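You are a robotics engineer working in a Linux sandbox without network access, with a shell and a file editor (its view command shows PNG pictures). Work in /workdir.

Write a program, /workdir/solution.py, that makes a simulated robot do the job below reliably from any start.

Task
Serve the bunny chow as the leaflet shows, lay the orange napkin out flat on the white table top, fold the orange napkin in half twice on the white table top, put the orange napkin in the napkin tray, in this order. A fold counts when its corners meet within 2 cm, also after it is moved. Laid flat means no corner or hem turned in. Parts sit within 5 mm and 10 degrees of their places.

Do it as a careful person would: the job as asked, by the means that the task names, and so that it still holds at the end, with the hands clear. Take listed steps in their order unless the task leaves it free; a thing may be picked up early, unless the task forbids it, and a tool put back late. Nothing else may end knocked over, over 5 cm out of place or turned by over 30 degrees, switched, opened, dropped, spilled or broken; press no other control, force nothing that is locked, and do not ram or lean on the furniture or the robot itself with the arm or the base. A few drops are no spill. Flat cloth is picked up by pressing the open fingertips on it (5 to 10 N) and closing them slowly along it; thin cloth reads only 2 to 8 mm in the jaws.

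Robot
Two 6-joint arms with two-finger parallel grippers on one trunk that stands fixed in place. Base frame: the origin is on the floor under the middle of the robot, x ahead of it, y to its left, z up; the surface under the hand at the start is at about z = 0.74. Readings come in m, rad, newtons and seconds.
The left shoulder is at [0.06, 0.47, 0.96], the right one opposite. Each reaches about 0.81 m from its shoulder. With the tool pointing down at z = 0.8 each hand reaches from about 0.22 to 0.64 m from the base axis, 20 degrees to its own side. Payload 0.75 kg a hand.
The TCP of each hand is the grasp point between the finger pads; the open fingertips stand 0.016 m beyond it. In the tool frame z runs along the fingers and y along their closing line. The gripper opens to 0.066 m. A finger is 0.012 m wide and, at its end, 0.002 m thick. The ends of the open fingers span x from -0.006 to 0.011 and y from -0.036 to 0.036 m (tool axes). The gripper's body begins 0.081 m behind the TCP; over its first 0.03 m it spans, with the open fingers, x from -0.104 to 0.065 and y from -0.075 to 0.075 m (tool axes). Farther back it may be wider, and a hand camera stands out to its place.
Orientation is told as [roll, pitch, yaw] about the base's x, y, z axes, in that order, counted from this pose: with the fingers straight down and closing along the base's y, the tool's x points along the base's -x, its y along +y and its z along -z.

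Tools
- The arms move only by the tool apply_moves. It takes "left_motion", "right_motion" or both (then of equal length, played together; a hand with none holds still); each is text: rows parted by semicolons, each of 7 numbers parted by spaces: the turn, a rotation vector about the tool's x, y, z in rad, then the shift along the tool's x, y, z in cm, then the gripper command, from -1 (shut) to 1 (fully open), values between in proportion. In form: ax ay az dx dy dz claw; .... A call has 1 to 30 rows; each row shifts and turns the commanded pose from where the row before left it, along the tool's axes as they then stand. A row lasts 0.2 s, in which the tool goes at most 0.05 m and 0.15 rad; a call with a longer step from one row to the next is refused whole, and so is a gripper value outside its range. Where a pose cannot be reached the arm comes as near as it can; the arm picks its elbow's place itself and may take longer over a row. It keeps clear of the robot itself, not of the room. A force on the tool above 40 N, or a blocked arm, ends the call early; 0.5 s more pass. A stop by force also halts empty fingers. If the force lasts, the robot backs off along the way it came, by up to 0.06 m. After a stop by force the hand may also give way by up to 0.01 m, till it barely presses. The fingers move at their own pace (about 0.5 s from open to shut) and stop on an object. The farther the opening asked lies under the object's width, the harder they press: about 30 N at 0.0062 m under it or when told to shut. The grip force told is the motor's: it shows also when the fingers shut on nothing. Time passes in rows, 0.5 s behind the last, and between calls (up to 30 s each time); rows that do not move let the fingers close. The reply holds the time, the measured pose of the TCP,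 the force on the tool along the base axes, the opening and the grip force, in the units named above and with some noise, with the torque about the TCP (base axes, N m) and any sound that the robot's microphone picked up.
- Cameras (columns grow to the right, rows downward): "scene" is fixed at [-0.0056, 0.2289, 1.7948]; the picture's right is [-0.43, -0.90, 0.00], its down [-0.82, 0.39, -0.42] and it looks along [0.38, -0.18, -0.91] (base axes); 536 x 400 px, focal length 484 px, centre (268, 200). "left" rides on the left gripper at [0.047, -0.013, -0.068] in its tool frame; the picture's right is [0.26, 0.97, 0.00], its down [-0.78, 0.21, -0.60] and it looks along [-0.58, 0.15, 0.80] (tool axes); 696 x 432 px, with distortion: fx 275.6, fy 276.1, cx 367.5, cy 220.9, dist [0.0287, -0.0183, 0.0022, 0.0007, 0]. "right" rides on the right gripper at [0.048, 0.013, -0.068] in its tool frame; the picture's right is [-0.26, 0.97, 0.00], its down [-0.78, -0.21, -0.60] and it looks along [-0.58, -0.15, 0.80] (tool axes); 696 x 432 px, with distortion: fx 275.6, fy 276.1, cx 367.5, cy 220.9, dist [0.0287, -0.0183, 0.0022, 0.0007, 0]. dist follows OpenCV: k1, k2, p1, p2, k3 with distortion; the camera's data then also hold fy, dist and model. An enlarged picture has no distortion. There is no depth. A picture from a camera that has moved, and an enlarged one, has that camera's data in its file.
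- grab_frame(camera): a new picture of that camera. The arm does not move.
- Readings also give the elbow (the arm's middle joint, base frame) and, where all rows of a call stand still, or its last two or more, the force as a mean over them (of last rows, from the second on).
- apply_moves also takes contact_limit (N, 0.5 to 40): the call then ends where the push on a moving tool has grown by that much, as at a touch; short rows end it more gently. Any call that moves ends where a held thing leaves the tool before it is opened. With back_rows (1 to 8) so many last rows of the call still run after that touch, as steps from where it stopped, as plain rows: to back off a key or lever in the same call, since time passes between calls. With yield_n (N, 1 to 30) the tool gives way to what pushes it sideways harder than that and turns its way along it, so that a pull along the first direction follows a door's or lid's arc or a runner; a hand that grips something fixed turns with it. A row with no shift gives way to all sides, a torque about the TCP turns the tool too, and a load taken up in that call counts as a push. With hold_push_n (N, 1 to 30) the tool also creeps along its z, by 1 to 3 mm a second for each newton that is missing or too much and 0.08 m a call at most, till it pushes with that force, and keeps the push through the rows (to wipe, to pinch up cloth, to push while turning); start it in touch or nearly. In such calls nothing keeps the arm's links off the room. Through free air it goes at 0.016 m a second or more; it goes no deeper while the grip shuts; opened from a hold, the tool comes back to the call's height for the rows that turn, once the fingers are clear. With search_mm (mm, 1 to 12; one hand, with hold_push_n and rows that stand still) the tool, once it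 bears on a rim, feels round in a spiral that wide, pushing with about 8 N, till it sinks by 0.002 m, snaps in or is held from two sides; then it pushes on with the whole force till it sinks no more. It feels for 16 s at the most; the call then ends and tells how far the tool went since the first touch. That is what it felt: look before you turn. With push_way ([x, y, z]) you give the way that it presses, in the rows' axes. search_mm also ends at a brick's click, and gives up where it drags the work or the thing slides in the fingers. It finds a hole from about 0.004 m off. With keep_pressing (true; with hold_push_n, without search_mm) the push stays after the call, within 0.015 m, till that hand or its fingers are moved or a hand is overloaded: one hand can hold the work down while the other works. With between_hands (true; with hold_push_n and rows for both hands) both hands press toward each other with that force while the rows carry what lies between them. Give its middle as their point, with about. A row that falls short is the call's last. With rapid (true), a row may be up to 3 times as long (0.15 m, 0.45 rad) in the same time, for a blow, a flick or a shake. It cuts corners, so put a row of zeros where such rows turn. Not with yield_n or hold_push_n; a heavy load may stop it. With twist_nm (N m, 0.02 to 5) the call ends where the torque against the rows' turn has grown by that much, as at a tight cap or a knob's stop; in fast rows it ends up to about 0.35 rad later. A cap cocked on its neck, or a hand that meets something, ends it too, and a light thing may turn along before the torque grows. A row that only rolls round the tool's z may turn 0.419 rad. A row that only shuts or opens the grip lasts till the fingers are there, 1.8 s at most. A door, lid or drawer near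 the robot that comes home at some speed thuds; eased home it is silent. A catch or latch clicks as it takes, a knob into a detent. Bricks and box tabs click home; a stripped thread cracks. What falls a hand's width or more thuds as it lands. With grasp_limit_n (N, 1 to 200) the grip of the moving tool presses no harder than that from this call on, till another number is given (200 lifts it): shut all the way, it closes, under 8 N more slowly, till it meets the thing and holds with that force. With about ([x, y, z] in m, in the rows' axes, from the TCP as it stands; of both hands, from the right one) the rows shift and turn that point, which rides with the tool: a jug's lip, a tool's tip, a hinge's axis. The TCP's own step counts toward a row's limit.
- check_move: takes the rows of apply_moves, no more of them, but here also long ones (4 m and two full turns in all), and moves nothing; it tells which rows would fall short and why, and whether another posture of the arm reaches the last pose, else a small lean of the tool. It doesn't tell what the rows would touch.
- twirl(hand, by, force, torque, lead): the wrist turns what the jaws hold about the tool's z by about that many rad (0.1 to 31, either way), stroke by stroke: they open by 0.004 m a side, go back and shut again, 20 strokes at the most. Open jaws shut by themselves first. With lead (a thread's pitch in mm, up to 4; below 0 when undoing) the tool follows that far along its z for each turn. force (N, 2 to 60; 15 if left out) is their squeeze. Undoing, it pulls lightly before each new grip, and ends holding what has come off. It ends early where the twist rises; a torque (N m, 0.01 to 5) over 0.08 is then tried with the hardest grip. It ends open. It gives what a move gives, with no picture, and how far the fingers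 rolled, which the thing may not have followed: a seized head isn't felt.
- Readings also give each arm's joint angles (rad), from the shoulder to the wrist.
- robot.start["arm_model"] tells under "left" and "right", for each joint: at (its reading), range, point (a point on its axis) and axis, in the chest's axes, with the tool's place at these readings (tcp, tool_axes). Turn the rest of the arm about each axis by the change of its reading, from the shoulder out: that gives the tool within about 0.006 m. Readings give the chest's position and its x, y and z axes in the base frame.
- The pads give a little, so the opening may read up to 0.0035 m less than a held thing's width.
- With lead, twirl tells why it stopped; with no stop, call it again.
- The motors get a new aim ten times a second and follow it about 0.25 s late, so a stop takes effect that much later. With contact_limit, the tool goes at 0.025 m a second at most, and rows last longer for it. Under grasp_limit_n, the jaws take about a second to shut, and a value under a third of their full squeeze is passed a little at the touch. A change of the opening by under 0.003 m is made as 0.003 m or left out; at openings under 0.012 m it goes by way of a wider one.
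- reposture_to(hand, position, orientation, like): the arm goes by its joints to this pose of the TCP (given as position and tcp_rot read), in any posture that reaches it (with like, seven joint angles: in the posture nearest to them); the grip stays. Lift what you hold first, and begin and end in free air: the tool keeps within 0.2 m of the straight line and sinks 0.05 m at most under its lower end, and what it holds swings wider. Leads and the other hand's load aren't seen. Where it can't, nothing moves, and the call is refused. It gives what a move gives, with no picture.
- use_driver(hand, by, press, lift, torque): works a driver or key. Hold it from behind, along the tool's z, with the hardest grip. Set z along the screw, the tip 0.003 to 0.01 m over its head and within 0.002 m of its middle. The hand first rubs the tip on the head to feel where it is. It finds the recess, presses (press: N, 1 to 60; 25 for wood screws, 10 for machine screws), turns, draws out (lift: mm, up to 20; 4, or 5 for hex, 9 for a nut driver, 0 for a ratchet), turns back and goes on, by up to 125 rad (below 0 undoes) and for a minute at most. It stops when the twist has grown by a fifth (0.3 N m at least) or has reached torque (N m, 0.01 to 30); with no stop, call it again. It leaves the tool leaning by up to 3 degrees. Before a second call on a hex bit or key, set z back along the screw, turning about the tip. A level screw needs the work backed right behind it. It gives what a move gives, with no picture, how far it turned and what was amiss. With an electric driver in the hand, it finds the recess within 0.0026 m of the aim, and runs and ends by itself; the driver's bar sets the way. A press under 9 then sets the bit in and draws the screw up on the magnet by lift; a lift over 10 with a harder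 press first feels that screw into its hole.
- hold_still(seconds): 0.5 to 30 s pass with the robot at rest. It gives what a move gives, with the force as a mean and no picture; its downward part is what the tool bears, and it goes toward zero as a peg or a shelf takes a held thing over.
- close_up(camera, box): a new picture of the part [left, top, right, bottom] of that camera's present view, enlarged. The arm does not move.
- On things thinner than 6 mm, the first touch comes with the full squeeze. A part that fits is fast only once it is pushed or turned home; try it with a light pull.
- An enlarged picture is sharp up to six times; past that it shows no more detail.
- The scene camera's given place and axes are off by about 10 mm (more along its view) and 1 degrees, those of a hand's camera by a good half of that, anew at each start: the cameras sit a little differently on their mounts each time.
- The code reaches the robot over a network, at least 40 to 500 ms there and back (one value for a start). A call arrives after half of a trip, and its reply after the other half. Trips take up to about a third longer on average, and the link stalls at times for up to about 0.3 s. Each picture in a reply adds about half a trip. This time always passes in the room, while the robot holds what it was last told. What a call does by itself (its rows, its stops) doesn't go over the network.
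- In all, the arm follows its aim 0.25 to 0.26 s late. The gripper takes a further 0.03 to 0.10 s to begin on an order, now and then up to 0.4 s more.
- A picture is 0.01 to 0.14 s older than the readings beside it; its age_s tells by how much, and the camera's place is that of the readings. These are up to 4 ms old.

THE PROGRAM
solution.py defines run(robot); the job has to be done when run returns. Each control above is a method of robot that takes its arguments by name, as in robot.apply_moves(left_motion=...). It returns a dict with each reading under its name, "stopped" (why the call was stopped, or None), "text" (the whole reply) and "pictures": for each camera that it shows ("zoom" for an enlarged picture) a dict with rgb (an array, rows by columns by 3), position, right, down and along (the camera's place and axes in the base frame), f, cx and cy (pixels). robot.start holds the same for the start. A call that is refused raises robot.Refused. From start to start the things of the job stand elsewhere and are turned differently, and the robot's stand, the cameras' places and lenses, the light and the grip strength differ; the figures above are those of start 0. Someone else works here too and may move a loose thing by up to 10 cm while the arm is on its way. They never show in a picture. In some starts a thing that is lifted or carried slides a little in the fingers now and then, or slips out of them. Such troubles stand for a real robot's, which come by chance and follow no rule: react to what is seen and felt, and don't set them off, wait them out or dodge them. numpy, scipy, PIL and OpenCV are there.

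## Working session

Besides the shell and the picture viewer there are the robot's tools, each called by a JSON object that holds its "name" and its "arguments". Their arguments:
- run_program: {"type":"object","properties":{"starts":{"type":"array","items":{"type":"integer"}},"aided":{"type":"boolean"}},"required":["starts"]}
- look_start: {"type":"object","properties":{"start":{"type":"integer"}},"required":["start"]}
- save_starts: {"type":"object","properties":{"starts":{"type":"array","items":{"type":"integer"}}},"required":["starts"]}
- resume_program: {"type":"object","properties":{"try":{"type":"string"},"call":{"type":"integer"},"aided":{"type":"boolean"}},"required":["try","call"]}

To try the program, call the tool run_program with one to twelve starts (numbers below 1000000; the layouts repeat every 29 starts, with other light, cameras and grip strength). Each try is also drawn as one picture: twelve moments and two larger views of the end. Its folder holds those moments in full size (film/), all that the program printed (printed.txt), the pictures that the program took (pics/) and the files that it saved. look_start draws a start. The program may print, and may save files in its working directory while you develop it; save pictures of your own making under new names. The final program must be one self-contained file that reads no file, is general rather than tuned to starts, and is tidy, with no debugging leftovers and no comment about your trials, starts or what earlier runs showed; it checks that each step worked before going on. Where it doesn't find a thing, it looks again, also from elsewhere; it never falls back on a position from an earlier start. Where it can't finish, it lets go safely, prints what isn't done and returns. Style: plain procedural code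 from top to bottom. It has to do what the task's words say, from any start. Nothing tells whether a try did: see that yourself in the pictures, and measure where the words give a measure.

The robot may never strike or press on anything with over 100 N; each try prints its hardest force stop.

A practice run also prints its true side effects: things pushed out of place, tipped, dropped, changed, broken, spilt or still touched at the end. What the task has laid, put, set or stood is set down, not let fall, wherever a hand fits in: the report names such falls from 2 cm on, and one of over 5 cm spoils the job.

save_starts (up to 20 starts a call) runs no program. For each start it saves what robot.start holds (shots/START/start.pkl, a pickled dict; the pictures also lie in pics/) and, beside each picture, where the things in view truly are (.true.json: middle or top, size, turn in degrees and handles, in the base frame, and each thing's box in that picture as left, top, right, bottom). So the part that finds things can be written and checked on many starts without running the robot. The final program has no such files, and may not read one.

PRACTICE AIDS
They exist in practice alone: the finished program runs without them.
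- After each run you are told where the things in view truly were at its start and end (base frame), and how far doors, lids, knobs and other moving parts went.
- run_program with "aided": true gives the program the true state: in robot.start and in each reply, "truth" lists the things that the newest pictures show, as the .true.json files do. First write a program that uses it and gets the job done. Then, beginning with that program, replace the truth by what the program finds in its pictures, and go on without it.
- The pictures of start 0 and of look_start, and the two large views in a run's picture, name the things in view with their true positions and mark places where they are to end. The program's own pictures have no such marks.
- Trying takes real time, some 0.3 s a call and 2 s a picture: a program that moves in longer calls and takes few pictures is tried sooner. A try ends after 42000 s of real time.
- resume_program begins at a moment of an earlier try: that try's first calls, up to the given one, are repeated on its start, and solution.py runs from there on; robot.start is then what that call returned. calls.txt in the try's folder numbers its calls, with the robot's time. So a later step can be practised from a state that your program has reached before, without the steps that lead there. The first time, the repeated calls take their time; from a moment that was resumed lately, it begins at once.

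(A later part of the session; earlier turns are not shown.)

```bash
cd /workdir; cat src/p5_serve.py
```

```text
# ---------------------------------------------------------------- finding things

def largest_piece(mask, points):
    """The outline of the largest piece that this mask marks on a grid of points; None if it is too small for the napkin."""
    mask = cv2.morphologyEx(mask.astype(np.uint8), cv2.MORPH_OPEN, np.ones((3, 3), np.uint8))
    loop = max(cv2.findContours(mask, cv2.RETR_EXTERNAL, cv2.CHAIN_APPROX_NONE)[0], key=cv2.contourArea, default=None)
    if loop is None or cv2.contourArea(loop) * length(points[1, 0] - points[0, 0]) ** 2 < 0.007:
        return None
    return points[loop[:, 0, 1], loop[:, 0, 0], :2]


def find_cloth(views, low, high, step=0.003):
    """The outline of the napkin on the table in this area, or None."""
    points = at_height(grid(low, high, step), TABLE + 0.002)
    mask = np.nan_to_num(from_above(views, [likeness(view, "cloth") for view in views], points)) > 0.5
    for name in PLACE:
        if name in PATCH:
            mask &= distance_to(name, points)[0] > 0
    return largest_piece(mask, points)


def find_table_edge(views):
    """Where the table top begins, on the robot's side."""
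    points = at_height(grid((0.1, -0.4), (0.45, 0.4), 0.003), TABLE)
    share = np.nan_to_num(from_above(views, [likeness(view, "table") for view in views], points)).mean(1)
    return points[np.argmax(share > 0.6 * share.max()), 0, 0]


def find_things(views):
    """Find the leaflet, the table's edge, the loose parts and the napkin in pictures of the whole table."""
    if "leaflet" not in PLACE:
        place, score = find_leaflet(views)
        if score > 0.25:
            PLACE["leaflet"] = place
    JOB["edge"] = find_table_edge(views)
    loose = [name for name in SEATS if name not in JOB["done"]]
    for name in loose:
        PLACE.pop(name, None)
        LEVEL.pop(name, None)
    for name in loose:
        place, score = spot(views, name, (0.15, -0.75), (0.75, 0.4), avoid=[thing for thing in PLACE if thing in PATCH])
        if score > 0.25:
            PLACE[name] = place
    JOB["cloth"] = find_cloth(views, (0.15, -0.4), (0.8, 0.7))
    if JOB["cloth"] is not None:
        PLACE["heap"] = np.r_[JOB["cloth"].mean(0), 0.0]


def look_for(name):
    """Search for a part that is not where it was: first around there, then all over the table."""
    if name in PLACE:
        view = look_at(nearer_hand(PLACE[name]), PLACE[name], 0.3)
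        measure(view, "board", 0.0)
        for level in (0.0, BOARD_TOP):
            LEVEL[name] = level
            if measure(view, name, 0.14, tilt=0.1) and (distance_to("board", at_height(PLACE[name], 0.0))[0] < 0) == (level > 0):
                return True
    for shift in (0.03, -0.04):
        for hand in HANDS:
            travel(hand, overview_poses(hand, shift * SIDE[hand])[0])
        find_things(overview(HANDS, shift))
        if name in PLACE and measure(look_at(nearer_hand(PLACE[name]), PLACE[name], 0.22), name, 0.04):
            return True
    return False


# ---------------------------------------------------------------- planning the grasps

GRIP = {"loaf": 9, "plug": 6, "chutney": 20, "carrot": 20, "raita": 20, "spoon": 20}
BREAD = ("loaf", "plug")
HOVER = 0.05


def seat_of(name):
    """Where a part belongs, as [x, y, yaw]; the plug goes by the loaf that it closes."""
    if name == "plug":
        return PLACE["loaf"]
    return np.r_[laid(SEATS[name][:2], PLACE["board"]), PLACE["board"][2]]


def grasps_of(name):
    """Ways to hold a part, as rows of the hand's pose in the part's frame and the width held."""
    pitches, across = np.arange(-0.8, 0.81, 0.1), [-np.pi / 2, np.pi / 2]
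    if name == "loaf":
        return combinations([0], [0], [0.04], [-0.07, 0, 0.07], pitches, across, [0.058])
    if name == "plug":
        return np.vstack([combinations([0], [0], [0.0155], [-0.12, 0, 0.12], pitches, yaws, [width])
                          for yaws, width in ((across, 0.04), ([0, np.pi], 0.056))])
    if name == "spoon":
        return np.vstack([combinations([-0.04, -0.028, -0.015, 0.0], [0], [0.0028 + 0.01 * roll ** 2], [roll], pitches, [0, np.pi], [0.011])
                          for roll in (-0.4, -0.3, -0.15, 0, 0.15, 0.3, 0.4)])
    return combinations([0], [0], [0.017], [0], pitches, np.arange(24) * np.pi / 12, [0.0415])


def wide_enough(width):
    return np.minimum(OPENING, width + np.where(width < 0.02, 0.013, 0.02))


def holding_poses(hand, grasps, places, level):
    xy = places[..., :2] + grasps[..., :1] * way(places[..., 2])
    angles = grasps[..., 3:6] + places[..., 2:] * [0, 0, 1]
    return unwound(hand, np.concatenate([at_height(xy, TABLE + level + grasps[..., 2]), angles], -1))


def awkwardness(hand, poses, openings, skip):
    """The cost of working at these poses: 100 or more where they are out of reach or touch something."""
    cost = np.maximum(strain(hand, poses), strain(hand, backed(poses, HOVER)) / 2) + strain(hand, raised(poses, HOVER)) // 100 * 2
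    cost[cost >= 50] = 200.0
    for opening in np.unique(openings):
        these = (cost < 50) & (openings == opening)
        room = np.minimum(*(clearance(p[these], hand_points(opening), skip) for p in (poses, backed(poses, 0.025))))
        cost[these] += np.clip(1 - room / 0.014, 0, 9) ** 2 * 6 + 100 * (room < 0)
    return cost


def seat_choices(name):
    """Rows of the turns about the vertical, and about the spoon's handle, that a part may have over its seat."""
    turns = np.arange(0, 2 * np.pi, PERIOD.get(name, np.pi / 12))
    return combinations(turns, np.arange(-0.4, 0.41, 0.1) if name == "spoon" else [0.0])


def seat_costs(hand, name, grasps):
    """For each of these grasps and each seat choice, the cost of putting the part in its seat."""
    costs = []
    for yaw, roll in seat_choices(name):
        poses = holding_poses(hand, grasps, seat_of(name) + [0, 0, yaw], SEATS[name][2] + 0.004 * (name == "spoon"))
        poses[:, 3] += roll * np.cos(grasps[:, 5])
        costs.append(awkwardness(hand, poses, grasps[:, 6] + 0.007, (name, "board") + ("loaf",) * (name == "plug")) + 5 * abs(roll))
    return np.array(costs).T


def lean_costs(hand, grasps):
    return 6 * np.abs(grasps[:, 3]) + 2 * np.abs(grasps[:, 4]) + (hand == "left") + (grasps[:, 6] == 0.056)


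def pick_choices(hand, name):
    """The best grasps for a part where it lies, and their costs."""
    grasps, level = grasps_of(name), LEVEL.get(name, 0.0)
    under = ["board"] * (level > 0) + ["loaf"] * (level > 0.03)
    poses = holding_poses(hand, grasps, PLACE[name], level)
    cost = awkwardness(hand, poses, wide_enough(grasps[:, 6]), [name] + under) + lean_costs(hand, grasps)
    best = np.argsort(cost)[:60]
    return grasps[best], cost[best]


def plan_part(name):
    """The cost, hand and grasp of the best way to take a part straight to its seat."""
    plans = []
    for hand in HANDS:
        grasps, cost = pick_choices(hand, name)
        cost = cost + seat_costs(hand, name, grasps).min(1)
        plans.append((cost.min(), hand, grasps[cost.argmin()], None))
    return min(plans, key=lambda plan: plan[0])


def plan_relay(name):
    """The cost, hand, grasp and free place for a part that must be put down and taken anew on its way."""
    steps = np.arange(-0.175, 0.18, 0.025)
    places = PLACE[name] + combinations(steps, steps, np.arange(12) * np.pi / 6)
    points = at_height(places[:, None, :2] + np.linspace(-1, 1, 3)[:, None] * SIZE[name][0] * way(places[:, None, 2]), TABLE)
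    room = [distance_to(thing, points)[0] for thing in PLACE if thing in SIZE and thing != name] + [points[..., 0] - JOB["edge"]]
    if JOB["cloth"] is not None:
        room.append(length(points[..., None, :2] - JOB["cloth"][::4]).min(-1))
    room = np.min(room, axis=(0, 2)) - SIZE[name][1]
    places, onward = places[room > 0.015], []
    for hand in HANDS:
        grasps = grasps_of(name)[grasps_of(name)[:, 5] < np.pi + 0.1]
        cost = seat_costs(hand, name, grasps).min(1) + lean_costs(hand, grasps)
        onward += [cost[i] + 2 * strain(hand, holding_poses(hand, grasps[i], places, 0.0)) for i in np.argsort(cost)[:40]]
    onward = np.min(onward, 0) + 60 * np.maximum(0.05 - room[room > 0.015], 0)
    plans = [(200.0, None, None, None)]
    for hand in HANDS:
        for grasp, cost in list(zip(*pick_choices(hand, name)))[:8]:
            few = np.argsort(onward + strain(hand, holding_poses(hand, grasp, places, 0.0)))[:30]
            poses = holding_poses(hand, grasp, places[few], 0.0)
            cost = cost + onward[few] + awkwardness(hand, poses, np.full(len(few), grasp[6] + 0.01), [name])
            plans.append((cost.min(), hand, grasp, places[few[cost.argmin()]]))
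    return min(plans, key=lambda plan: plan[0])


def plan_step(name):
    """The best next move of a part.  Only where there is no other may the hand come close over the soft heap of cloth."""
    for level in (0.0, -0.035):
        LEVEL["heap"] = level
        cost, hand, grasp, place = plan_part(name)
        if cost > 12:
            cost, hand, grasp, place = min(plan_relay(name), (cost + 2, hand, grasp, place), key=lambda plan: plan[0])
        if cost < 100:
            break
    return cost, hand, grasp, place


# ---------------------------------------------------------------- serving

def draw_out_board():
    """If a seat lies too near the robot's deck, grip the board between two hollows and draw it out a little."""
    start = PLACE["board"]
    for pull in (0.0, 0.015, 0.03, 0.042):
        PLACE["board"] = start + [pull, 0, 0]
        upright = {name: grasps_of(name)[np.abs(grasps_of(name)[:, 3:5]).sum(1) < 0.01] for name in ("loaf", "chutney", "spoon")}
        if all(min(seat_costs(hand, name, grasps[:12]).min() for hand in HANDS) < 1.2 for name, grasps in upright.items()):
            break
    PLACE["board"] = start
    if not pull:
        return
    hand = "right"
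    measure(look_at(hand, start, 0.3), "board", 0.14)
    pairs = np.array([(seat_of(a)[:2], seat_of(b)[:2]) for a in DISHES for b in DISHES if a != b])
    poses = unwound(hand, np.c_[at_height(pairs.mean(1), TABLE + 0.0105), np.zeros((6, 2)), heading(pairs[:, 0] - pairs[:, 1]) + np.pi / 2])
    pose = poses[(awkwardness(hand, poses, np.full(6, 0.056), ["board"]) - poses[:, 0]).argmin()]
    travel(hand, raised(pose, 0.04), 0.056)
    lower({hand: pose}, [0.02, 0.008, 0.0])
    set_opening([hand], 0.0, grasp_limit_n=25)
    set_opening([hand], 0.0)
    print('   board grip', gap(hand), pull)  #D
    creep({hand: pose + [pull, 0, 0, 0, 0, 0]}, pace=0.005)
    let_go(hand, 0.04)
    measure(look_at(hand, start + [pull, 0, 0], 0.3), "board", 0.06)
    print('   board', PLACE['board'] - start)  #D


def let_go(hand, width):
    """Open the fingers and draw back; where they catch in a hollow, ease them out of it first."""
    opening, start = min(OPENING, width + 0.008), where(hand)
    for rise in (0.005, 0.01, 0.015):
        set_opening([hand], opening, 2)
        if gap(hand) < opening - 0.003:
            set_opening([hand], opening, 2)
        if gap(hand) > opening - 0.003:
            break
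        print('   CAUGHT', gap(hand))  #D
        set_opening([hand], 0.0)
        creep({hand: raised(start, rise)})
    else:
        set_opening([hand], opening, 2)
    glide({hand: backed(ARM[hand]["goal"], HOVER + 0.02)}, pace=0.012)
    renew_aim(hand)


def pick_up(name, hand, grasp):
    """Take a part with this grasp.  Gives its origin and axes in the tool's frame, or None."""
    level, above = LEVEL.get(name, 0.0), SIZE[name][3] - grasp[2]
    planned = holding_poses(hand, grasp, PLACE[name], level)
    park(other(hand))
    travel(hand, backed(planned, HOVER + above), OPENING)
    fit = measure(look(hand), name, 0.03, tilt=0.1 if level and name != "plug" else 0.008)
    if not fit:
        look_for(name)
        return None
    pose = holding_poses(hand, grasp, PLACE[name], level)
    if length(pose[:2] - planned[:2]) > 0.015 or abs(pose[5] - planned[5]) > 0.25:
        return None
    if level:
        pose[:2] += fit["axes"][:2, 2] * (grasp[2] + above / 2)
        pose[2] = max(pose[2], TABLE + BOARD_TOP + 0.001)
    glide({hand: backed(pose, above + 0.024)}, pace=0.012, opening=wide_enough(grasp[6]))
    for back in (above + 0.012, above / 4 + 0.003, 0.0):
        creep({hand: backed(pose, back)})
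    trim([hand], 0.002, 2)
    set_opening([hand], 0.0, grasp_limit_n=GRIP[name])
    set_opening([hand], 0.0)
    print('   grip', name, hand, grasp.round(2), gap(hand), JOB['reply'][hand + '_grasp_force'], ((where(hand) - pose) * 1e3).round(1)[:3])  #D
    if not grasp[6] * (0.7 if name in BREAD else 1.0) - 0.004 < gap(hand) < grasp[6] + 0.005:
        let_go(hand, grasp[6])
        return None
    now = where(hand)
    origin, axes = attitude(now).T @ (body_of(name)[1] - now[:3]), attitude(now).T @ fit["axes"]
    origin[1] = -grasp[2] * axes[1, 2]
    LEVEL.pop(name, None)
    glide({hand: raised(pose, 0.035)}, pace=0.012)
    return None if has_lost(hand, name, grasp) else (origin, axes)


def pose_for(hand, hold, place, level, roll=0.0):
    """The hand's pose at which what it holds is at this place."""
    axes, pivot = turn(2, place[2]) @ turn(0, roll), np.array([0, 0, 0.006])
    tool = axes @ hold[1].T
    return make_pose(hand, at_height(place, TABLE + level) + pivot - axes @ pivot - tool @ hold[0], tool)


def see_held(view, name, hold, width):
    """Fit the part between the fingers, which squash the bread.  Gives its origin and axes in the tool's frame."""
    tip, tool = view["tool"]
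    closing = np.abs(hold[1][1])
    squash = 1 - closing ** 2 * (1 - view["gap"] / width) * (name in BREAD)
    fits = [fit_shape(view, lambda eye: edges_of(name, eye / squash) * np.r_[squash, squash, 1, 1, 1],
                      tip + tool @ (hold[0] + shift), tool @ hold[1], np.r_[0.004 - 0.003 * closing, 0.015 + 0.05 * closing],
                      reaches=(16, 10, 6, 4, 3))
            for shift in ([0, 0, 0], [0, 0, 0.007], [0.005, 0, 0], [-0.005, 0, 0])]
    fit = max(fits, key=lambda fit: fit["met"] * (1.15 if fit is fits[0] else 1))
    print('   held', name, fit['met'], round(fit['share'], 2), ((tool.T @ (fit["origin"] - tip) - hold[0]) * 1e3).round(1), np.degrees(spin_of(tool.T @ fit['axes'] @ hold[1].T)).round(1))  #D
    return (tool.T @ (fit["origin"] - tip), tool.T @ fit["axes"]) if fit["share"] > 0.45 and fit["met"] > 20 else hold


def held_body(view, name, hold):
    tip, tool = view["tool"]
    return [(name, tip + tool @ hold[0], tool @ hold[1])]


def load_of(name, hold):
    """What travel() has to know of a held part."""
    points = np.vstack([at_height(loop[::4], z) for rings in BODIES[name] for loop, z in rings])
    return dict(load=hold[0] + points @ hold[1].T, skip=[name], pace=0.025)


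def has_lost(hand, name, grasp):
    """True if the part has left the fingers; it is then thought to lie under them."""
    if gap(hand) > grasp[6] / 2:
        return False
    print('   LOST', name, where(hand))  #D
    PLACE[name] = np.r_[where(hand)[:2], PLACE[name][2]]
    glide({hand: raised(where(hand), 0.03)})
    renew_aim(hand)
    look_for(name)
    return True


def wiggle(hand):
    """Circle the fingertips from the wrist, so that a part that rests on the rim of its seat slips in."""
    pose, steps = ARM[hand]["goal"], np.arange(1, 19)
    arm = attitude(pose)[:, 2] * (WRIST + TIP[2])
    swings = [spin(at_height(size * way(angle), 0.0)) for size, angle in zip(np.interp(steps, [0, 9, 16, 18], [0.012, 0.028, 0.028, 0]), steps * 0.85)]
    play({hand: [np.r_[make_pose(hand, pose[:3] + swing @ arm - arm, swing @ attitude(pose)), 0.0] for swing in swings]})


def see_board_past(hand, name, hold):
    """Measure the board, looking past the part in the hand."""
    for aside in (0.12, -0.12, 0.0):
        view = look_at(hand, PLACE["board"][:2] + [0, aside], 0.28, **load_of(name, hold))
        held = held_body(view, name, hold)
        fit = measure(view, "board", 0.0, held) or measure(view, "board", 0.14, held)
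        if fit:
            return fit
    return None


def aim_at_seat(name, hand, grasp, hold):
    """Carry the held part over its seat and aim it by sight.  Gives the pose in which it
    will sit, its turn there and how it lies in the hand, or None if it is lost on the way."""
    seen = None
    for _ in range(3):
        yaw, roll = seat_choices(name)[seat_costs(hand, name, grasp[None])[0].argmin()]
        planned = pose_for(hand, hold, seat_of(name) + [0, 0, yaw], SEATS[name][2], roll)
        travel(hand, raised(planned, 0.035 if name == "plug" else 0.05), **load_of(name, hold))
        if has_lost(hand, name, grasp):
            return None
        view = look(hand)
        hold = see_held(view, name, hold, grasp[6])
        seen = measure(view, "board", 0.0, held_body(view, name, hold)) or seen
        if name == "plug":
            seen = measure(view, "loaf", 0.0, held_body(view, name, hold)) or seen
        pose = pose_for(hand, hold, seat_of(name) + [0, 0, yaw], SEATS[name][2], roll)
        print('   aim', ((pose - planned) * 1e3).round(1), seen and (seen['met'], round(float(seen['share']), 2))); aim_truth(view, name, hold)  #D
        if not seen:
            seen = see_board_past(hand, name, hold)
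        elif length(pose[:2] - planned[:2]) < 0.015:
            break
    # The fingertips stay above the rim of the seat.
    pose[2] = max(pose[2], TABLE + (SEATS["loaf"][2] + SIZE["loaf"][3] + 0.005 if name == "plug" else BOARD_TOP))
    return pose, yaw, hold


def went_in(name, hand, grasp, hold, pose):
    """Ease the held part into its seat.  False if it is felt or seen to catch on the rim."""
    for height in (0.006, 0.0015):
        creep({hand: raised(pose, height)})
    if name != "plug":
        press([hand], 3.0, 0.007)
        print('   pressed', ((where(hand) - pose) * 1e3).round(1)[:3], round(push_felt(hand), 1), end='')  #D
        wiggle(hand)
    print('   end', ((where(hand) - pose) * 1e3).round(1)[:3], round(push_felt(hand), 1))  #D
    high = where(hand)[2] - pose[2]
    if name == "spoon":
        return creep({hand: raised(where(hand), 0.002)})
    if name in DISHES:
        return high < 0.0035
    origin, axes = see_held(look(hand), name, hold, grasp[6])
    seat_truth(name)  #D
    return high < 0.006 and length(spin_of(axes @ hold[1].T)[:2]) < 0.07


def put_in_seat(name, hand, grasp, hold):
    """Set the held part down in its seat, aiming anew where it catches.  False if it is lost on the way."""
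    for tries_left in (2, 1, 0):
        aim = aim_at_seat(name, hand, grasp, hold)
        if aim is None:
            return False
        pose, yaw, hold = aim
        lower({hand: pose}, [0.028, 0.02, 0.012])
        trim([hand], 0.0007)
        if has_lost(hand, name, grasp):
            return False
        if went_in(name, hand, grasp, hold, pose) or not tries_left:
            break
        glide({hand: raised(pose, 0.03)}, pace=0.012)
    LEVEL[name], PLACE[name] = SEATS[name][2], seat_of(name) + [0, 0, yaw]
    let_go(hand, grasp[6])
    return True


def put_aside(name, hand, grasp, hold, place):
    pose = pose_for(hand, hold, place, 0.0)
    travel(hand, raised(pose, 0.03), **load_of(name, hold))
    if not has_lost(hand, name, grasp):
        lower({hand: pose}, [0.012, 0.002])
        press([hand], 2.0, 0.01)
        PLACE[name] = place
        let_go(hand, grasp[6])


def misfit(hand, name):
    """Look at a part on the board.  Under 1 if it sits well in its seat."""
    set_opening([hand], OPENING)
    for distance in (0.0, 0.2, 0.27):
        view = look_at(hand, seat_of(name), distance) if distance else look(hand)
        base = measure(view, "board", distance / 5)
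        if name == "plug":
            base = measure(view, "loaf", 0.0)
            PLACE[name][:2] = PLACE["loaf"][:2]
        fit = measure(view, name, 0.0, tilt=0.008 if name == "plug" else 0.15)
        if base and fit:
            turned = wrap(PLACE[name][2] - seat_of(name)[2], PERIOD.get(name, 1e-9))
            high = (fit["origin"][2] - base["origin"][2] - SEATS[name][2]) * (name != "plug")
            print('   seen', (own_frame(seat_of(name), PLACE[name]) * 1e3).round(1), 'yaw %.1f high %.1f tilt %.1f share %.2f' % (np.degrees(turned), high * 1e3, np.degrees(np.arccos(fit['axes'][2, 2])), fit['share']), distance)  #D
            aside, lean = length(PLACE[name][:2] - seat_of(name)[:2]), length(fit["axes"][:2, 2])
            if name == "spoon":
                return max(aside / 0.007, abs(turned) / 0.12, high / 0.005, lean / 0.13)
            return max(aside / 0.0035, abs(turned) / 0.1, high / 0.0028, lean / 0.055)
    look_for(name)
    return 9.0


def serve(name):
    """Bring one part to its seat.  True once it is seen to sit there."""
    puts = 0
    for _ in range(12):
        if name not in PLACE and not look_for(name):
            return False
        part, (cost, hand, grasp, place) = name, plan_step(name)
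        neighbours = [thing for thing in SEATS if thing in PLACE and thing != name and thing not in JOB["done"]]
        if cost > 100 and neighbours:
            part = min(neighbours, key=lambda thing: length(PLACE[thing][:2] - PLACE[name][:2]))
            cost, hand, grasp, place = plan_relay(part)
        if cost > 100:
            return False
        hold = pick_up(part, hand, grasp)
        if hold and place is not None:
            put_aside(part, hand, grasp, hold, place)
        elif hold and put_in_seat(name, hand, grasp, hold):
            puts += 1
            r = misfit(hand, name)
            seat_truth(name)  #D
            if r < (1.0 if puts < 3 else 1.8):
                return True
    return False
```

```bash
cd /workdir; cat dev_hooks.py; echo ------; cat ex.py; echo -----; cat e63.py; cat show.sh; cat mg.py
```

```text
# ---- development hooks
import pickle as _pk, time as _time, copy as _copy, os as _os
np.set_printoptions(precision=4, suppress=True, linewidth=170)
_LOG = []
_DEV = dict(calls=0, n=0, truth={})
_mv = make_view
def make_view(hand, picture):
    v = _mv(hand, picture)
    _LOG.append(dict(hand=hand, picture=picture, reply={k: x for k, x in JOB['reply'].items() if k != 'pictures'}, arm=_copy.deepcopy(ARM), place=_copy.deepcopy(PLACE), level=dict(LEVEL), tag=JOB.get('tag'), truth=_copy.deepcopy(_DEV['truth']), call=_DEV['calls']))
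    v['n'] = len(_LOG) - 1
    return v
class _Proxy:
    def __init__(s, r):
        s.r = r; s.start = r.start; s.Refused = r.Refused; s.note(r.start)
    def note(s, reply):
        for t in reply.get('truth', []): _DEV['truth'][t['name']] = t
    def __getattr__(s, k):
        f = getattr(s.r, k)
        def g(**a):
            r = f(**a); _DEV['calls'] += 1; s.note(r)
            if k == 'apply_moves' and (r['stopped'] or any(' hand' in q for q in r)): print('   [%d] stop:' % _DEV['calls'], (r['stopped'] or '')[11:70], [(q[:5], r[q][7:80]) for q in r if ' hand out' in q])
            return r
        return g
_begin = begin
def begin(robot):
    _begin(_Proxy(robot))
def truth(name):
    for k, t in _DEV['truth'].items():
        if name in k and 'centre' in t: return t
def checkpoint(tag):
    print('checkpoint', tag, 'call', _DEV['calls'], 'time', JOB['reply']['time'])
    _pk.dump(dict(arm=ARM, place=PLACE, level=LEVEL, dev=_DEV, job={k: v for k, v in JOB.items() if k != 'robot'}), open('ck_%s.pkl' % tag, 'wb'))
def restore(robot, run, tag):
    d = _pk.load(open('/workdir/runs/%s/ck_%s.pkl' % (run, tag), 'rb'))
    ARM.update(d['arm']); [a.setdefault('trail', TRAIL.copy()) for a in ARM.values()]; PLACE.update(d['place']); LEVEL.update(d.get('level', {})); JOB.update(d['job']); _DEV.update(d['dev']); JOB['robot'] = _Proxy(robot)
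def dump():
    _pk.dump(dict(log=_LOG, jl=_JL, arm=ARM, place=PLACE, start=JOB['robot'].start, job={k: v for k, v in JOB.items() if k not in ('robot', 'reply')}), open('log.pkl', 'wb'))
def st(tag='', hands=HANDS):
    r = JOB['reply']
    print(tag, 't', r['time'], *['%s %s F%s gap %.4f g%.0f' % (h[0], where(h).round(4), r[h + '_wrist_force'], gap(h), r[h + '_grasp_force']) for h in hands])
def snap(name, cam='scene', at=None, rad=0.3):
    r = JOB['robot']
    if cam == 'scene' and at is not None:
        if 'scene' not in _DEV: _DEV['scene'] = {k: v for k, v in r.grab_frame(camera='scene')['pictures']['scene'].items() if k != 'rgb'}
        p = _DEV['scene']; l = (np.asarray(at) - p['position']) @ camera_axes(p); u, v = l[:2] / l[2] * p['f'] + [p['cx'], p['cy']]; s = rad * p['f'] / l[2]
        p = r.close_up(camera='scene', box=[int(max(0, u - s * 1.34)), int(max(0, v - s)), int(min(536, u + s * 1.34)), int(min(400, v + s))])['pictures']['zoom']
    elif cam == 'scene': p = r.grab_frame(camera=cam)['pictures'][cam]
    else: p = r.grab_frame(camera=cam)['pictures'][cam]; make_view(cam, p)
    _DEV['n'] += 1
    cv2.imwrite('x%02d_%s.png' % (_DEV['n'], name), p['rgb'][..., ::-1])
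def nap(tag=''):
    n = truth('orange napkin'); C = np.array(n['own_corners'])
    print(tag, 'nap', n['own_corners'], n['lies_open'], n['top_z'], np.round([np.linalg.norm(C[a] - C[(a + 1) % 4]) for a in range(4)], 3), {k: v for k, v in n.items() if k not in ('own_corners', 'lies_open', 'top_z', 'box', 'name', 'corners', 'centre')}); return C
def topmap(name, views, c, rad=.22, marks=()):
    pts = at_height(grid(np.asarray(c[:2]) - rad, np.asarray(c[:2]) + rad, rad / 320), TABLE)
    im = np.dstack([from_above(views, [np.where(v['free'], v['rgb'][..., k] / v['white'][k] * 200, np.nan).astype(np.float32) for v in views], pts) for k in (2, 1, 0)])
    im = np.ascontiguousarray(np.clip(np.nan_to_num(im), 0, 255).astype(np.uint8)[::-1, ::-1])
    px = lambda p: (int((c[1] + rad - p[1]) * 320 / rad), int((c[0] + rad - p[0]) * 320 / rad))
    for x in np.arange(0, .9, .1):
        for y in np.arange(-.7, .8, .1): cv2.drawMarker(im, px((x, y)), (255, 0, 0), 0, 7)
    cv2.putText(im, '%.2f %.2f' % tuple(c[:2]), (500, 630), 0, .6, (255, 0, 0), 2)
    t = truth('orange napkin')
    for i, p in enumerate(t['own_corners'] if t else []): cv2.circle(im, px(p), 3, (0, 255, 0), -1); cv2.putText(im, str(i), px(p), 0, .6, (0, 160, 0), 2)
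    for p in marks: cv2.circle(im, px(p), 5, (255, 0, 255), 1)
    _DEV['n'] += 1; cv2.imwrite('x%02d_%s.png' % (_DEV['n'], name), im)
_NM={'loaf':'curry','plug':'plug','spoon':'spoon','chutney':'chutney','carrot':'carrot','raita':'raita'}
def seat_truth(n):
    b,t=truth('board'),truth(_NM[n]);B=np.r_[b['centre'][:2],np.radians(b['yaw'])]
    print('   TRUE',n,((own_frame(B,np.array(t['centre']))-SEATS[n][:2])*1e3).round(1),'yaw',round(np.degrees(wrap(np.radians(t['yaw'])-B[2],PERIOD.get(n,1e-9)))),'tilt',t['tilt'],t['foot_top_z'])
_JL = []
_play0 = play
def play(paths, **o):
    q0 = {h: (inverse(h, *ARM[h]['aim']), read_joints(h)) for h in paths}
    cm = {h: joints_for(h, np.asarray(p)[:, :6]) + ARM[h]['lead'] for h, p in paths.items()}
    r = _play0(paths, **o)
    for h in paths: _JL.append(dict(hand=h, c0=q0[h][0], q0=q0[h][1], cmd=cm[h], q=read_joints(h), ok=r, o=o, call=_DEV['calls'], tag=JOB.get('tag'), F=JOB['reply'][h + '_wrist_force'], gap=gap(h)))
    return r
import builtins as _b
def say(*a): _b.print(*a); print(*a)
def print(*a, **k):
    with open('dev.txt', 'a') as f: _b.print(*a, **k, file=f)
def aim_truth(view, name, hold):
    t = truth(_NM[name]); tip, tool = view['tool']; mid = tip + tool @ (hold[0] + hold[1] @ [0, 0, SIZE[name][3] / 2])
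    base = truth('curry') if name == 'plug' else truth('board'); est = PLACE['loaf' if name == 'plug' else 'board']
    if t and base: print('   EST-TRUE held', ((mid - t['centre']) * 1e3).round(1), 'base', ((est[:2] - base['centre'][:2]) * 1e3).round(1), 'yaw %.0f' % np.degrees(where(view['hand'])[5]))
def sidemap(view, points, ahead, hem):
    im = np.dstack([from_above([view], [np.where(view['free'], view['rgb'][..., k] / view['white'][k] * 200, np.nan).astype(np.float32)], points) for k in (2, 1, 0)])
    im = cv2.resize(np.clip(np.nan_to_num(im), 0, 255).astype(np.uint8), None, fx=3, fy=3)
    for a in ahead: cv2.drawMarker(im, (int((hem + .025) * 3000), int((a + .095) * 3000)), (255, 0, 0), 0, 15, 2)
    _DEV['n'] += 1; cv2.imwrite('x%02d_side.png' % _DEV['n'], im[::-1])
------
def resume(robot, base, tag):
    restore(robot, base + '_' + _os.getcwd().split('_')[-1], tag); _DEV['n'] = 0
def nap(tag=''):
    n = truth('orange napkin'); C = np.array(n['own_corners'])
    print(tag, ' '.join('%d,%d,%d' % (c[0] * 1e3, c[1] * 1e3, round(c[2] * 1e3 - 740)) for c in C), 'open', n['lies_open'], 'top', round(n['top_z'] * 1e3 - 740), 'd01,12,23,30,02,13', [int(round(1000*np.linalg.norm(C[a] - C[b]))) for a,b in ((0,1),(1,2),(2,3),(3,0),(0,2),(1,3))]); return C
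def top(name='top'):
    vs=see_napkin();nap(name);Q=spread_corners(vs);topmap(name,vs,cloth_box()[:2],marks=Q[:,:2]);print('   Q',Q[:,3].round(2),(length(Q[:,:2]-np.roll(Q[:,:2],1,0))*1e3).round(),'area %.3f'%(cv2.contourArea((JOB['cloth']*1e3).astype(np.float32))/298**2));return vs,Q
def RUN(): return int(_os.getcwd().split('/')[-1][:3])
def rel(tag=''):
    n=truth('orange napkin');C=np.array(n['own_corners']);D=length(C[:,None]-C[None])
    u=unit(C[:,:2].mean(0)-np.array(n['centre'][:2]));a=heading(u)+np.pi/4;R=(C-C[3]);R[:,:2]=np.c_[R[:,:2]@way(a),R[:,:2]@way(a+np.pi/2)]
    print(tag,'max %d'%round(D.max()*1e3),'rel',' '.join('%d,%d,%d'%tuple(np.round(r*1e3)) for r in R[:3]),'c3',(C[3]*1e3-[0,0,740]).round(),'open',n['lies_open'],'top',round(n['top_z']*1e3-740))
def meet(tag,fw=None):
    """each lifted corner less the corner that it is to meet: ahead, to the left, up"""
    n=truth('orange napkin');C=np.array(n['own_corners'])
    if fw is not None:
        o=np.argsort(C[:,:2]@fw);lf=np.array([-fw[1],fw[0]]);P=[(i,[j for j in o[2:] if (i-j)%2][0] if length(C[o[0]]-C[o[1]])<.1 else min(o[2:],key=lambda j:abs((C[j]-C[i])[:2]@lf))) for i in sorted(o[:2],key=lambda i:-C[i,1] if length(C[o[0]]-C[o[1]])>.1 else C[i,2])]
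        _DEV['meet']=(fw,lf,P);nap(tag);return
    fw,lf,P=_DEV['meet']
    print(tag,' '.join('%d>%d: %d,%d,%d'%(i,j,round((C[i]-C[j])[:2]@fw*1e3),round((C[i]-C[j])[:2]@lf*1e3),round((C[i]-C[j])[2]*1e3)) for i,j in P),'open',n['lies_open'],'top',round(n['top_z']*1e3-740))
def stack(tag, d=None):
    """corners less the lowest one: along d, to the left, up"""
    n=truth('orange napkin');C=np.array(n['own_corners'])
    if d is not None:
        a=C[:,:2]@d;o=np.argsort(-a);lf=np.array([-d[1],d[0]])
        if min(length(C[i]-C[j]) for i in range(4) for j in range(i))>.15:
            o=sorted(o[:2],key=lambda i:-C[i,:2]@lf);P=[(min((j for j in range(4) if j not in o),key=lambda j:abs((C[j]-C[i])[:2]@lf)),i) for i in o]
        else:
            tb=max(o[:2],key=lambda i:i in _DEV['tops']);lb=o[0]+o[1]-tb;ta=[i for i in _DEV['tops'] if i!=tb][0];la=6-tb-lb-ta;P=[(lb,tb),(la,tb),(ta,tb)]
        if len(P)==2: _DEV['tops']=[p[0] for p in P]
        _DEV['stack']=(d,lf,P)
    d,lf,P=_DEV['stack'];D=length(C[:,None]-C[None])
    print(tag,' '.join('%d>%d: %d,%d,%d'%(i,j,round((C[i]-C[j])[:2]@d*1e3),round((C[i]-C[j])[:2]@lf*1e3),round((C[i]-C[j])[2]*1e3)) for i,j in P),'| z',round(C[P[0][1],2]*1e3-740),'top',round(n['top_z']*1e3-740),'max %d'%round(D.max()*1e3) if len(P)==3 else '')
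def side(tag,target,yaw,hand='left',r=0.05,dist=.075):
    travel(hand,unwound(hand,np.r_[target[:2]-dist*way(yaw),.80,0,-.65,yaw]),OPENING)
    v=look(hand);u=project(v,np.array([target]))[0];s=r*276/length(v['eye']-target)
    p=JOB['robot'].close_up(camera=hand,box=[int(max(0,u[0]-s*1.6)),int(max(0,u[1]-s)),int(min(696,u[0]+s*1.6)),int(min(432,u[1]+s))])['pictures']['zoom']
    _DEV['n']+=1;cv2.imwrite('x%02d_%s.png'%(_DEV['n'],tag),p['rgb'][...,::-1])
def lax():
    _lil=globals()['lies_in_layers']
    def lies(layers):
        global spread_corners
        sc=spread_corners;got=[]
        def keep(v): got.append(sc(v));return got[-1]
        spread_corners=keep
        try: r=_lil(layers)
        finally: spread_corners=sc
        if r is None: print('   CHECK',layers,'BAD')
        return got[-1] if got else None
    globals()['lies_in_layers']=lies
def zoom(tag,hand='right',r=.035):
    v=look(hand);t=where(hand)[:3]+[0,0,.006];u=project(v,np.array([t]))[0];s=r*276/length(v['eye']-t)
    p=JOB['robot'].close_up(camera=hand,box=[int(max(0,u[0]-s*1.3)),int(max(0,u[1]-s)),int(min(696,u[0]+s*1.3)),int(min(432,u[1]+s))])['pictures']['zoom']
    _DEV['n']+=1;cv2.imwrite('x%02d_%s.png'%(_DEV['n'],tag),p['rgb'][...,::-1])
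def ends(tag):
    n=truth('orange napkin');C=np.array(n['own_corners']);d,lf,P=_DEV['stack'];o=[P[0][1],P[0][0],P[2][0],P[1][0]] if len(P)==3 else [P[0][1],P[0][0],P[1][1],P[1][0]]
    if tag=='start': _DEV['C0']=C;return
    D=(C-_DEV['C0'])*1e3
    print('  ',tag,' '.join('%d: %d,%d'%(i,round(-D[i,:2]@d),round(-D[i,:2]@lf)) for i in o),'top',round(n['top_z']*1e3-740))
-----
_lil=lies_in_layers
def extra_views(layers):
    b=cloth_box()
    JOB['tag']='extra%d'%layers
    if layers==4:
        for h,off,d in (('left',(.03,-.03),.2),('right',(.05,-.05),.2)):
            v=look_at(h,b[:2]+off,d)
    JOB['tag']=None
def lies_in_layers(layers):
    global spread_corners
    sc=spread_corners;got=[]
    def keep(v): got.append(sc(v));return got[-1]
    spread_corners=keep;JOB['tag']='L%d'%layers
    try: r=_lil(layers)
    finally: spread_corners=sc;JOB['tag']=None
    C=np.array(truth('orange napkin')['own_corners']);D=length(C[:,None]-C[None])
    bad=D.max() if layers==4 else np.sort(D,1)[:,1].max()
    print('   CHECK',layers,'ok' if r is not None else 'BAD','true %d'%round(bad*1e3))
    if got: extra_views(layers)
    if layers==4: rel('F2')
    return got[-1] if got and bad<(.04 if layers==4 else .025) else None
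_ck=checkpoint
def checkpoint(tag):
    n=_DEV.setdefault('cks',{});n[tag]=n.get(tag,0)+1;_ck(tag if n[tag]==1 else '%s%d'%(tag,n[tag]))
def ends(tag):
    n=truth('orange napkin');C=np.array(n['own_corners']);d,lf,Q=_DEV['stack']
    if len(Q)<3: return
    o=[Q[0][1],Q[0][0],Q[2][0],Q[1][0]]
    if tag=='start': _DEV['C0']=C;return
    D=(C-_DEV['C0'])*1e3;a=-D[o,:2]@d;b=-D[o,:2]@lf
    print('  ',tag,'U %.0f L %.0f shift %.0f/%.0f y %.0f,%.0f'%(a[0]-a[2],a[1]-a[3],(a[0]+a[2])/2,(a[1]+a[3])/2,b[0],b[2]),'top',round(n['top_z']*1e3-740))
sidemap=lambda *a:None
_ts=take_strip
def START(): return int(_os.getcwd().split('start')[-1])
def take_strip(sides):
    k=_DEV['att']=_DEV.get('att',0)+1
    name='BCA'[(START()+k)%3] if k<3 else 'C'
    V.update(dict(A=dict(seed=False,up=0),B=dict(seed=False,up=.018),C=dict(seed=True,up=.018))[name]);print('VARIANT',name,k)
    return _ts(sides)
def judge(reaches,yaw):
    C=np.array(truth('orange napkin')['own_corners']);d,lf,Q=_DEV['stack']
    if len(Q)==3:
        o=[Q[0][1],Q[2][0],Q[0][0],Q[1][0]];r=own_frame(np.r_[where('right')[:2],yaw],C[o])*1e3;r[::2,0]*=-1
        ok=abs(r[0,0]-r[1,0])<14 and abs(r[2,0]-r[3,0])<18 and np.abs(r[:2,0]-r[2:,0]).max()<14
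    else:
        o=[Q[1][1],Q[1][0],Q[0][1],Q[0][0]];r=np.vstack([own_frame(np.r_[where(h)[:2],yaw],C[o[2*i:2*i+2]]) for i,h in enumerate(HANDS)])*1e3;r[::2,0]*=-1
        ok=abs(r[0,0]-r[1,0])<14 and abs(r[2,0]-r[3,0])<14
    print('LIFTED',len(Q)-1,'seen',(reaches*1e3).round().astype(int).tolist(),'true',r[:,0].round().astype(int),r[:,1].round().astype(int),'h',[round((where(h)[2]-TABLE)*1e3) for h in HANDS],[gap(h) for h in HANDS],ok)
    return ok and holds(HANDS) and (len(Q)==2 or _DEV['att']>=3)
_run=run
def run(robot):
    try: _run(robot)
    finally:
        print('END',JOB['done'],JOB['reply']['time'])
        for n in JOB['done'][:6]: seat_truth(n)
        dump()
#!/bin/bash
# show.sh N: dev.txt of the newest N runs, and a montage with one row for each
cd /workdir; R=$(ls -d runs/* | tail -$1); for r in $R; do echo "== $r"; cat $r/dev.txt | cut -c1-${4:-230}; done
python3 - "${2:-330}" "${3:-x*}" $R <<'P'
import sys,cv2,numpy as np,glob
H=int(sys.argv[1]);rows=[]
for r in sys.argv[3:]:
    ims=[]
    for f in sorted(glob.glob(r+'/'+sys.argv[2]+'.png')):
        i=cv2.imread(f);i=cv2.resize(i,(int(H*i.shape[1]/i.shape[0]),H),interpolation=cv2.INTER_AREA);cv2.putText(i,r.split('start')[1]+':'+f.split('/')[-1][1:-4],(2,14),0,.5,(0,120,0),2);ims.append(i)
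    rows+=ims
L=[[]]
for i in rows:
    if sum(k.shape[1] for k in L[-1])+i.shape[1]>2000: L.append([])
    L[-1].append(i)
L=[np.hstack(l) for l in L];W=max(r.shape[1] for r in L)
cv2.imwrite('v/a.png',np.vstack([np.pad(r,((0,0),(0,W-r.shape[1]),(0,0))) for r in L]))
P
# mg.py RUN H glob [index] [crop]: one picture for each start
import sys,glob,cv2,numpy as np
H=int(sys.argv[2]);ims=[]
for r in sorted(glob.glob('runs/%s_start*'%sys.argv[1]),key=lambda r:int(r.split('start')[1])):
    fs=sorted(glob.glob(r+'/'+sys.argv[3]+'.png'))
    if len(sys.argv)>4 and sys.argv[4]!='all': fs=eval('fs[%s]'%sys.argv[4])
    for f in fs:
        i=cv2.imread(f)
        if len(sys.argv)>5: a,b,c,d=map(int,sys.argv[5].split(','));i=i[b:d,a:c]
        i=cv2.resize(i,(int(H*i.shape[1]/i.shape[0]),H),interpolation=cv2.INTER_AREA);cv2.putText(i,r.split('start')[1]+':'+f.split('/')[-1][1:-4],(2,14),0,.5,(0,160,0),2);ims.append(i)
L=[[]]
for i in ims:
    if sum(k.shape[1] for k in L[-1])+i.shape[1]>2000: L.append([])
    L[-1].append(i)
L=[np.hstack(l) for l in L];W=max(r.shape[1] for r in L)
cv2.imwrite('v/a.png',np.vstack([np.pad(r,((0,0),(0,W-r.shape[1]),(0,0))) for r in L]))
```

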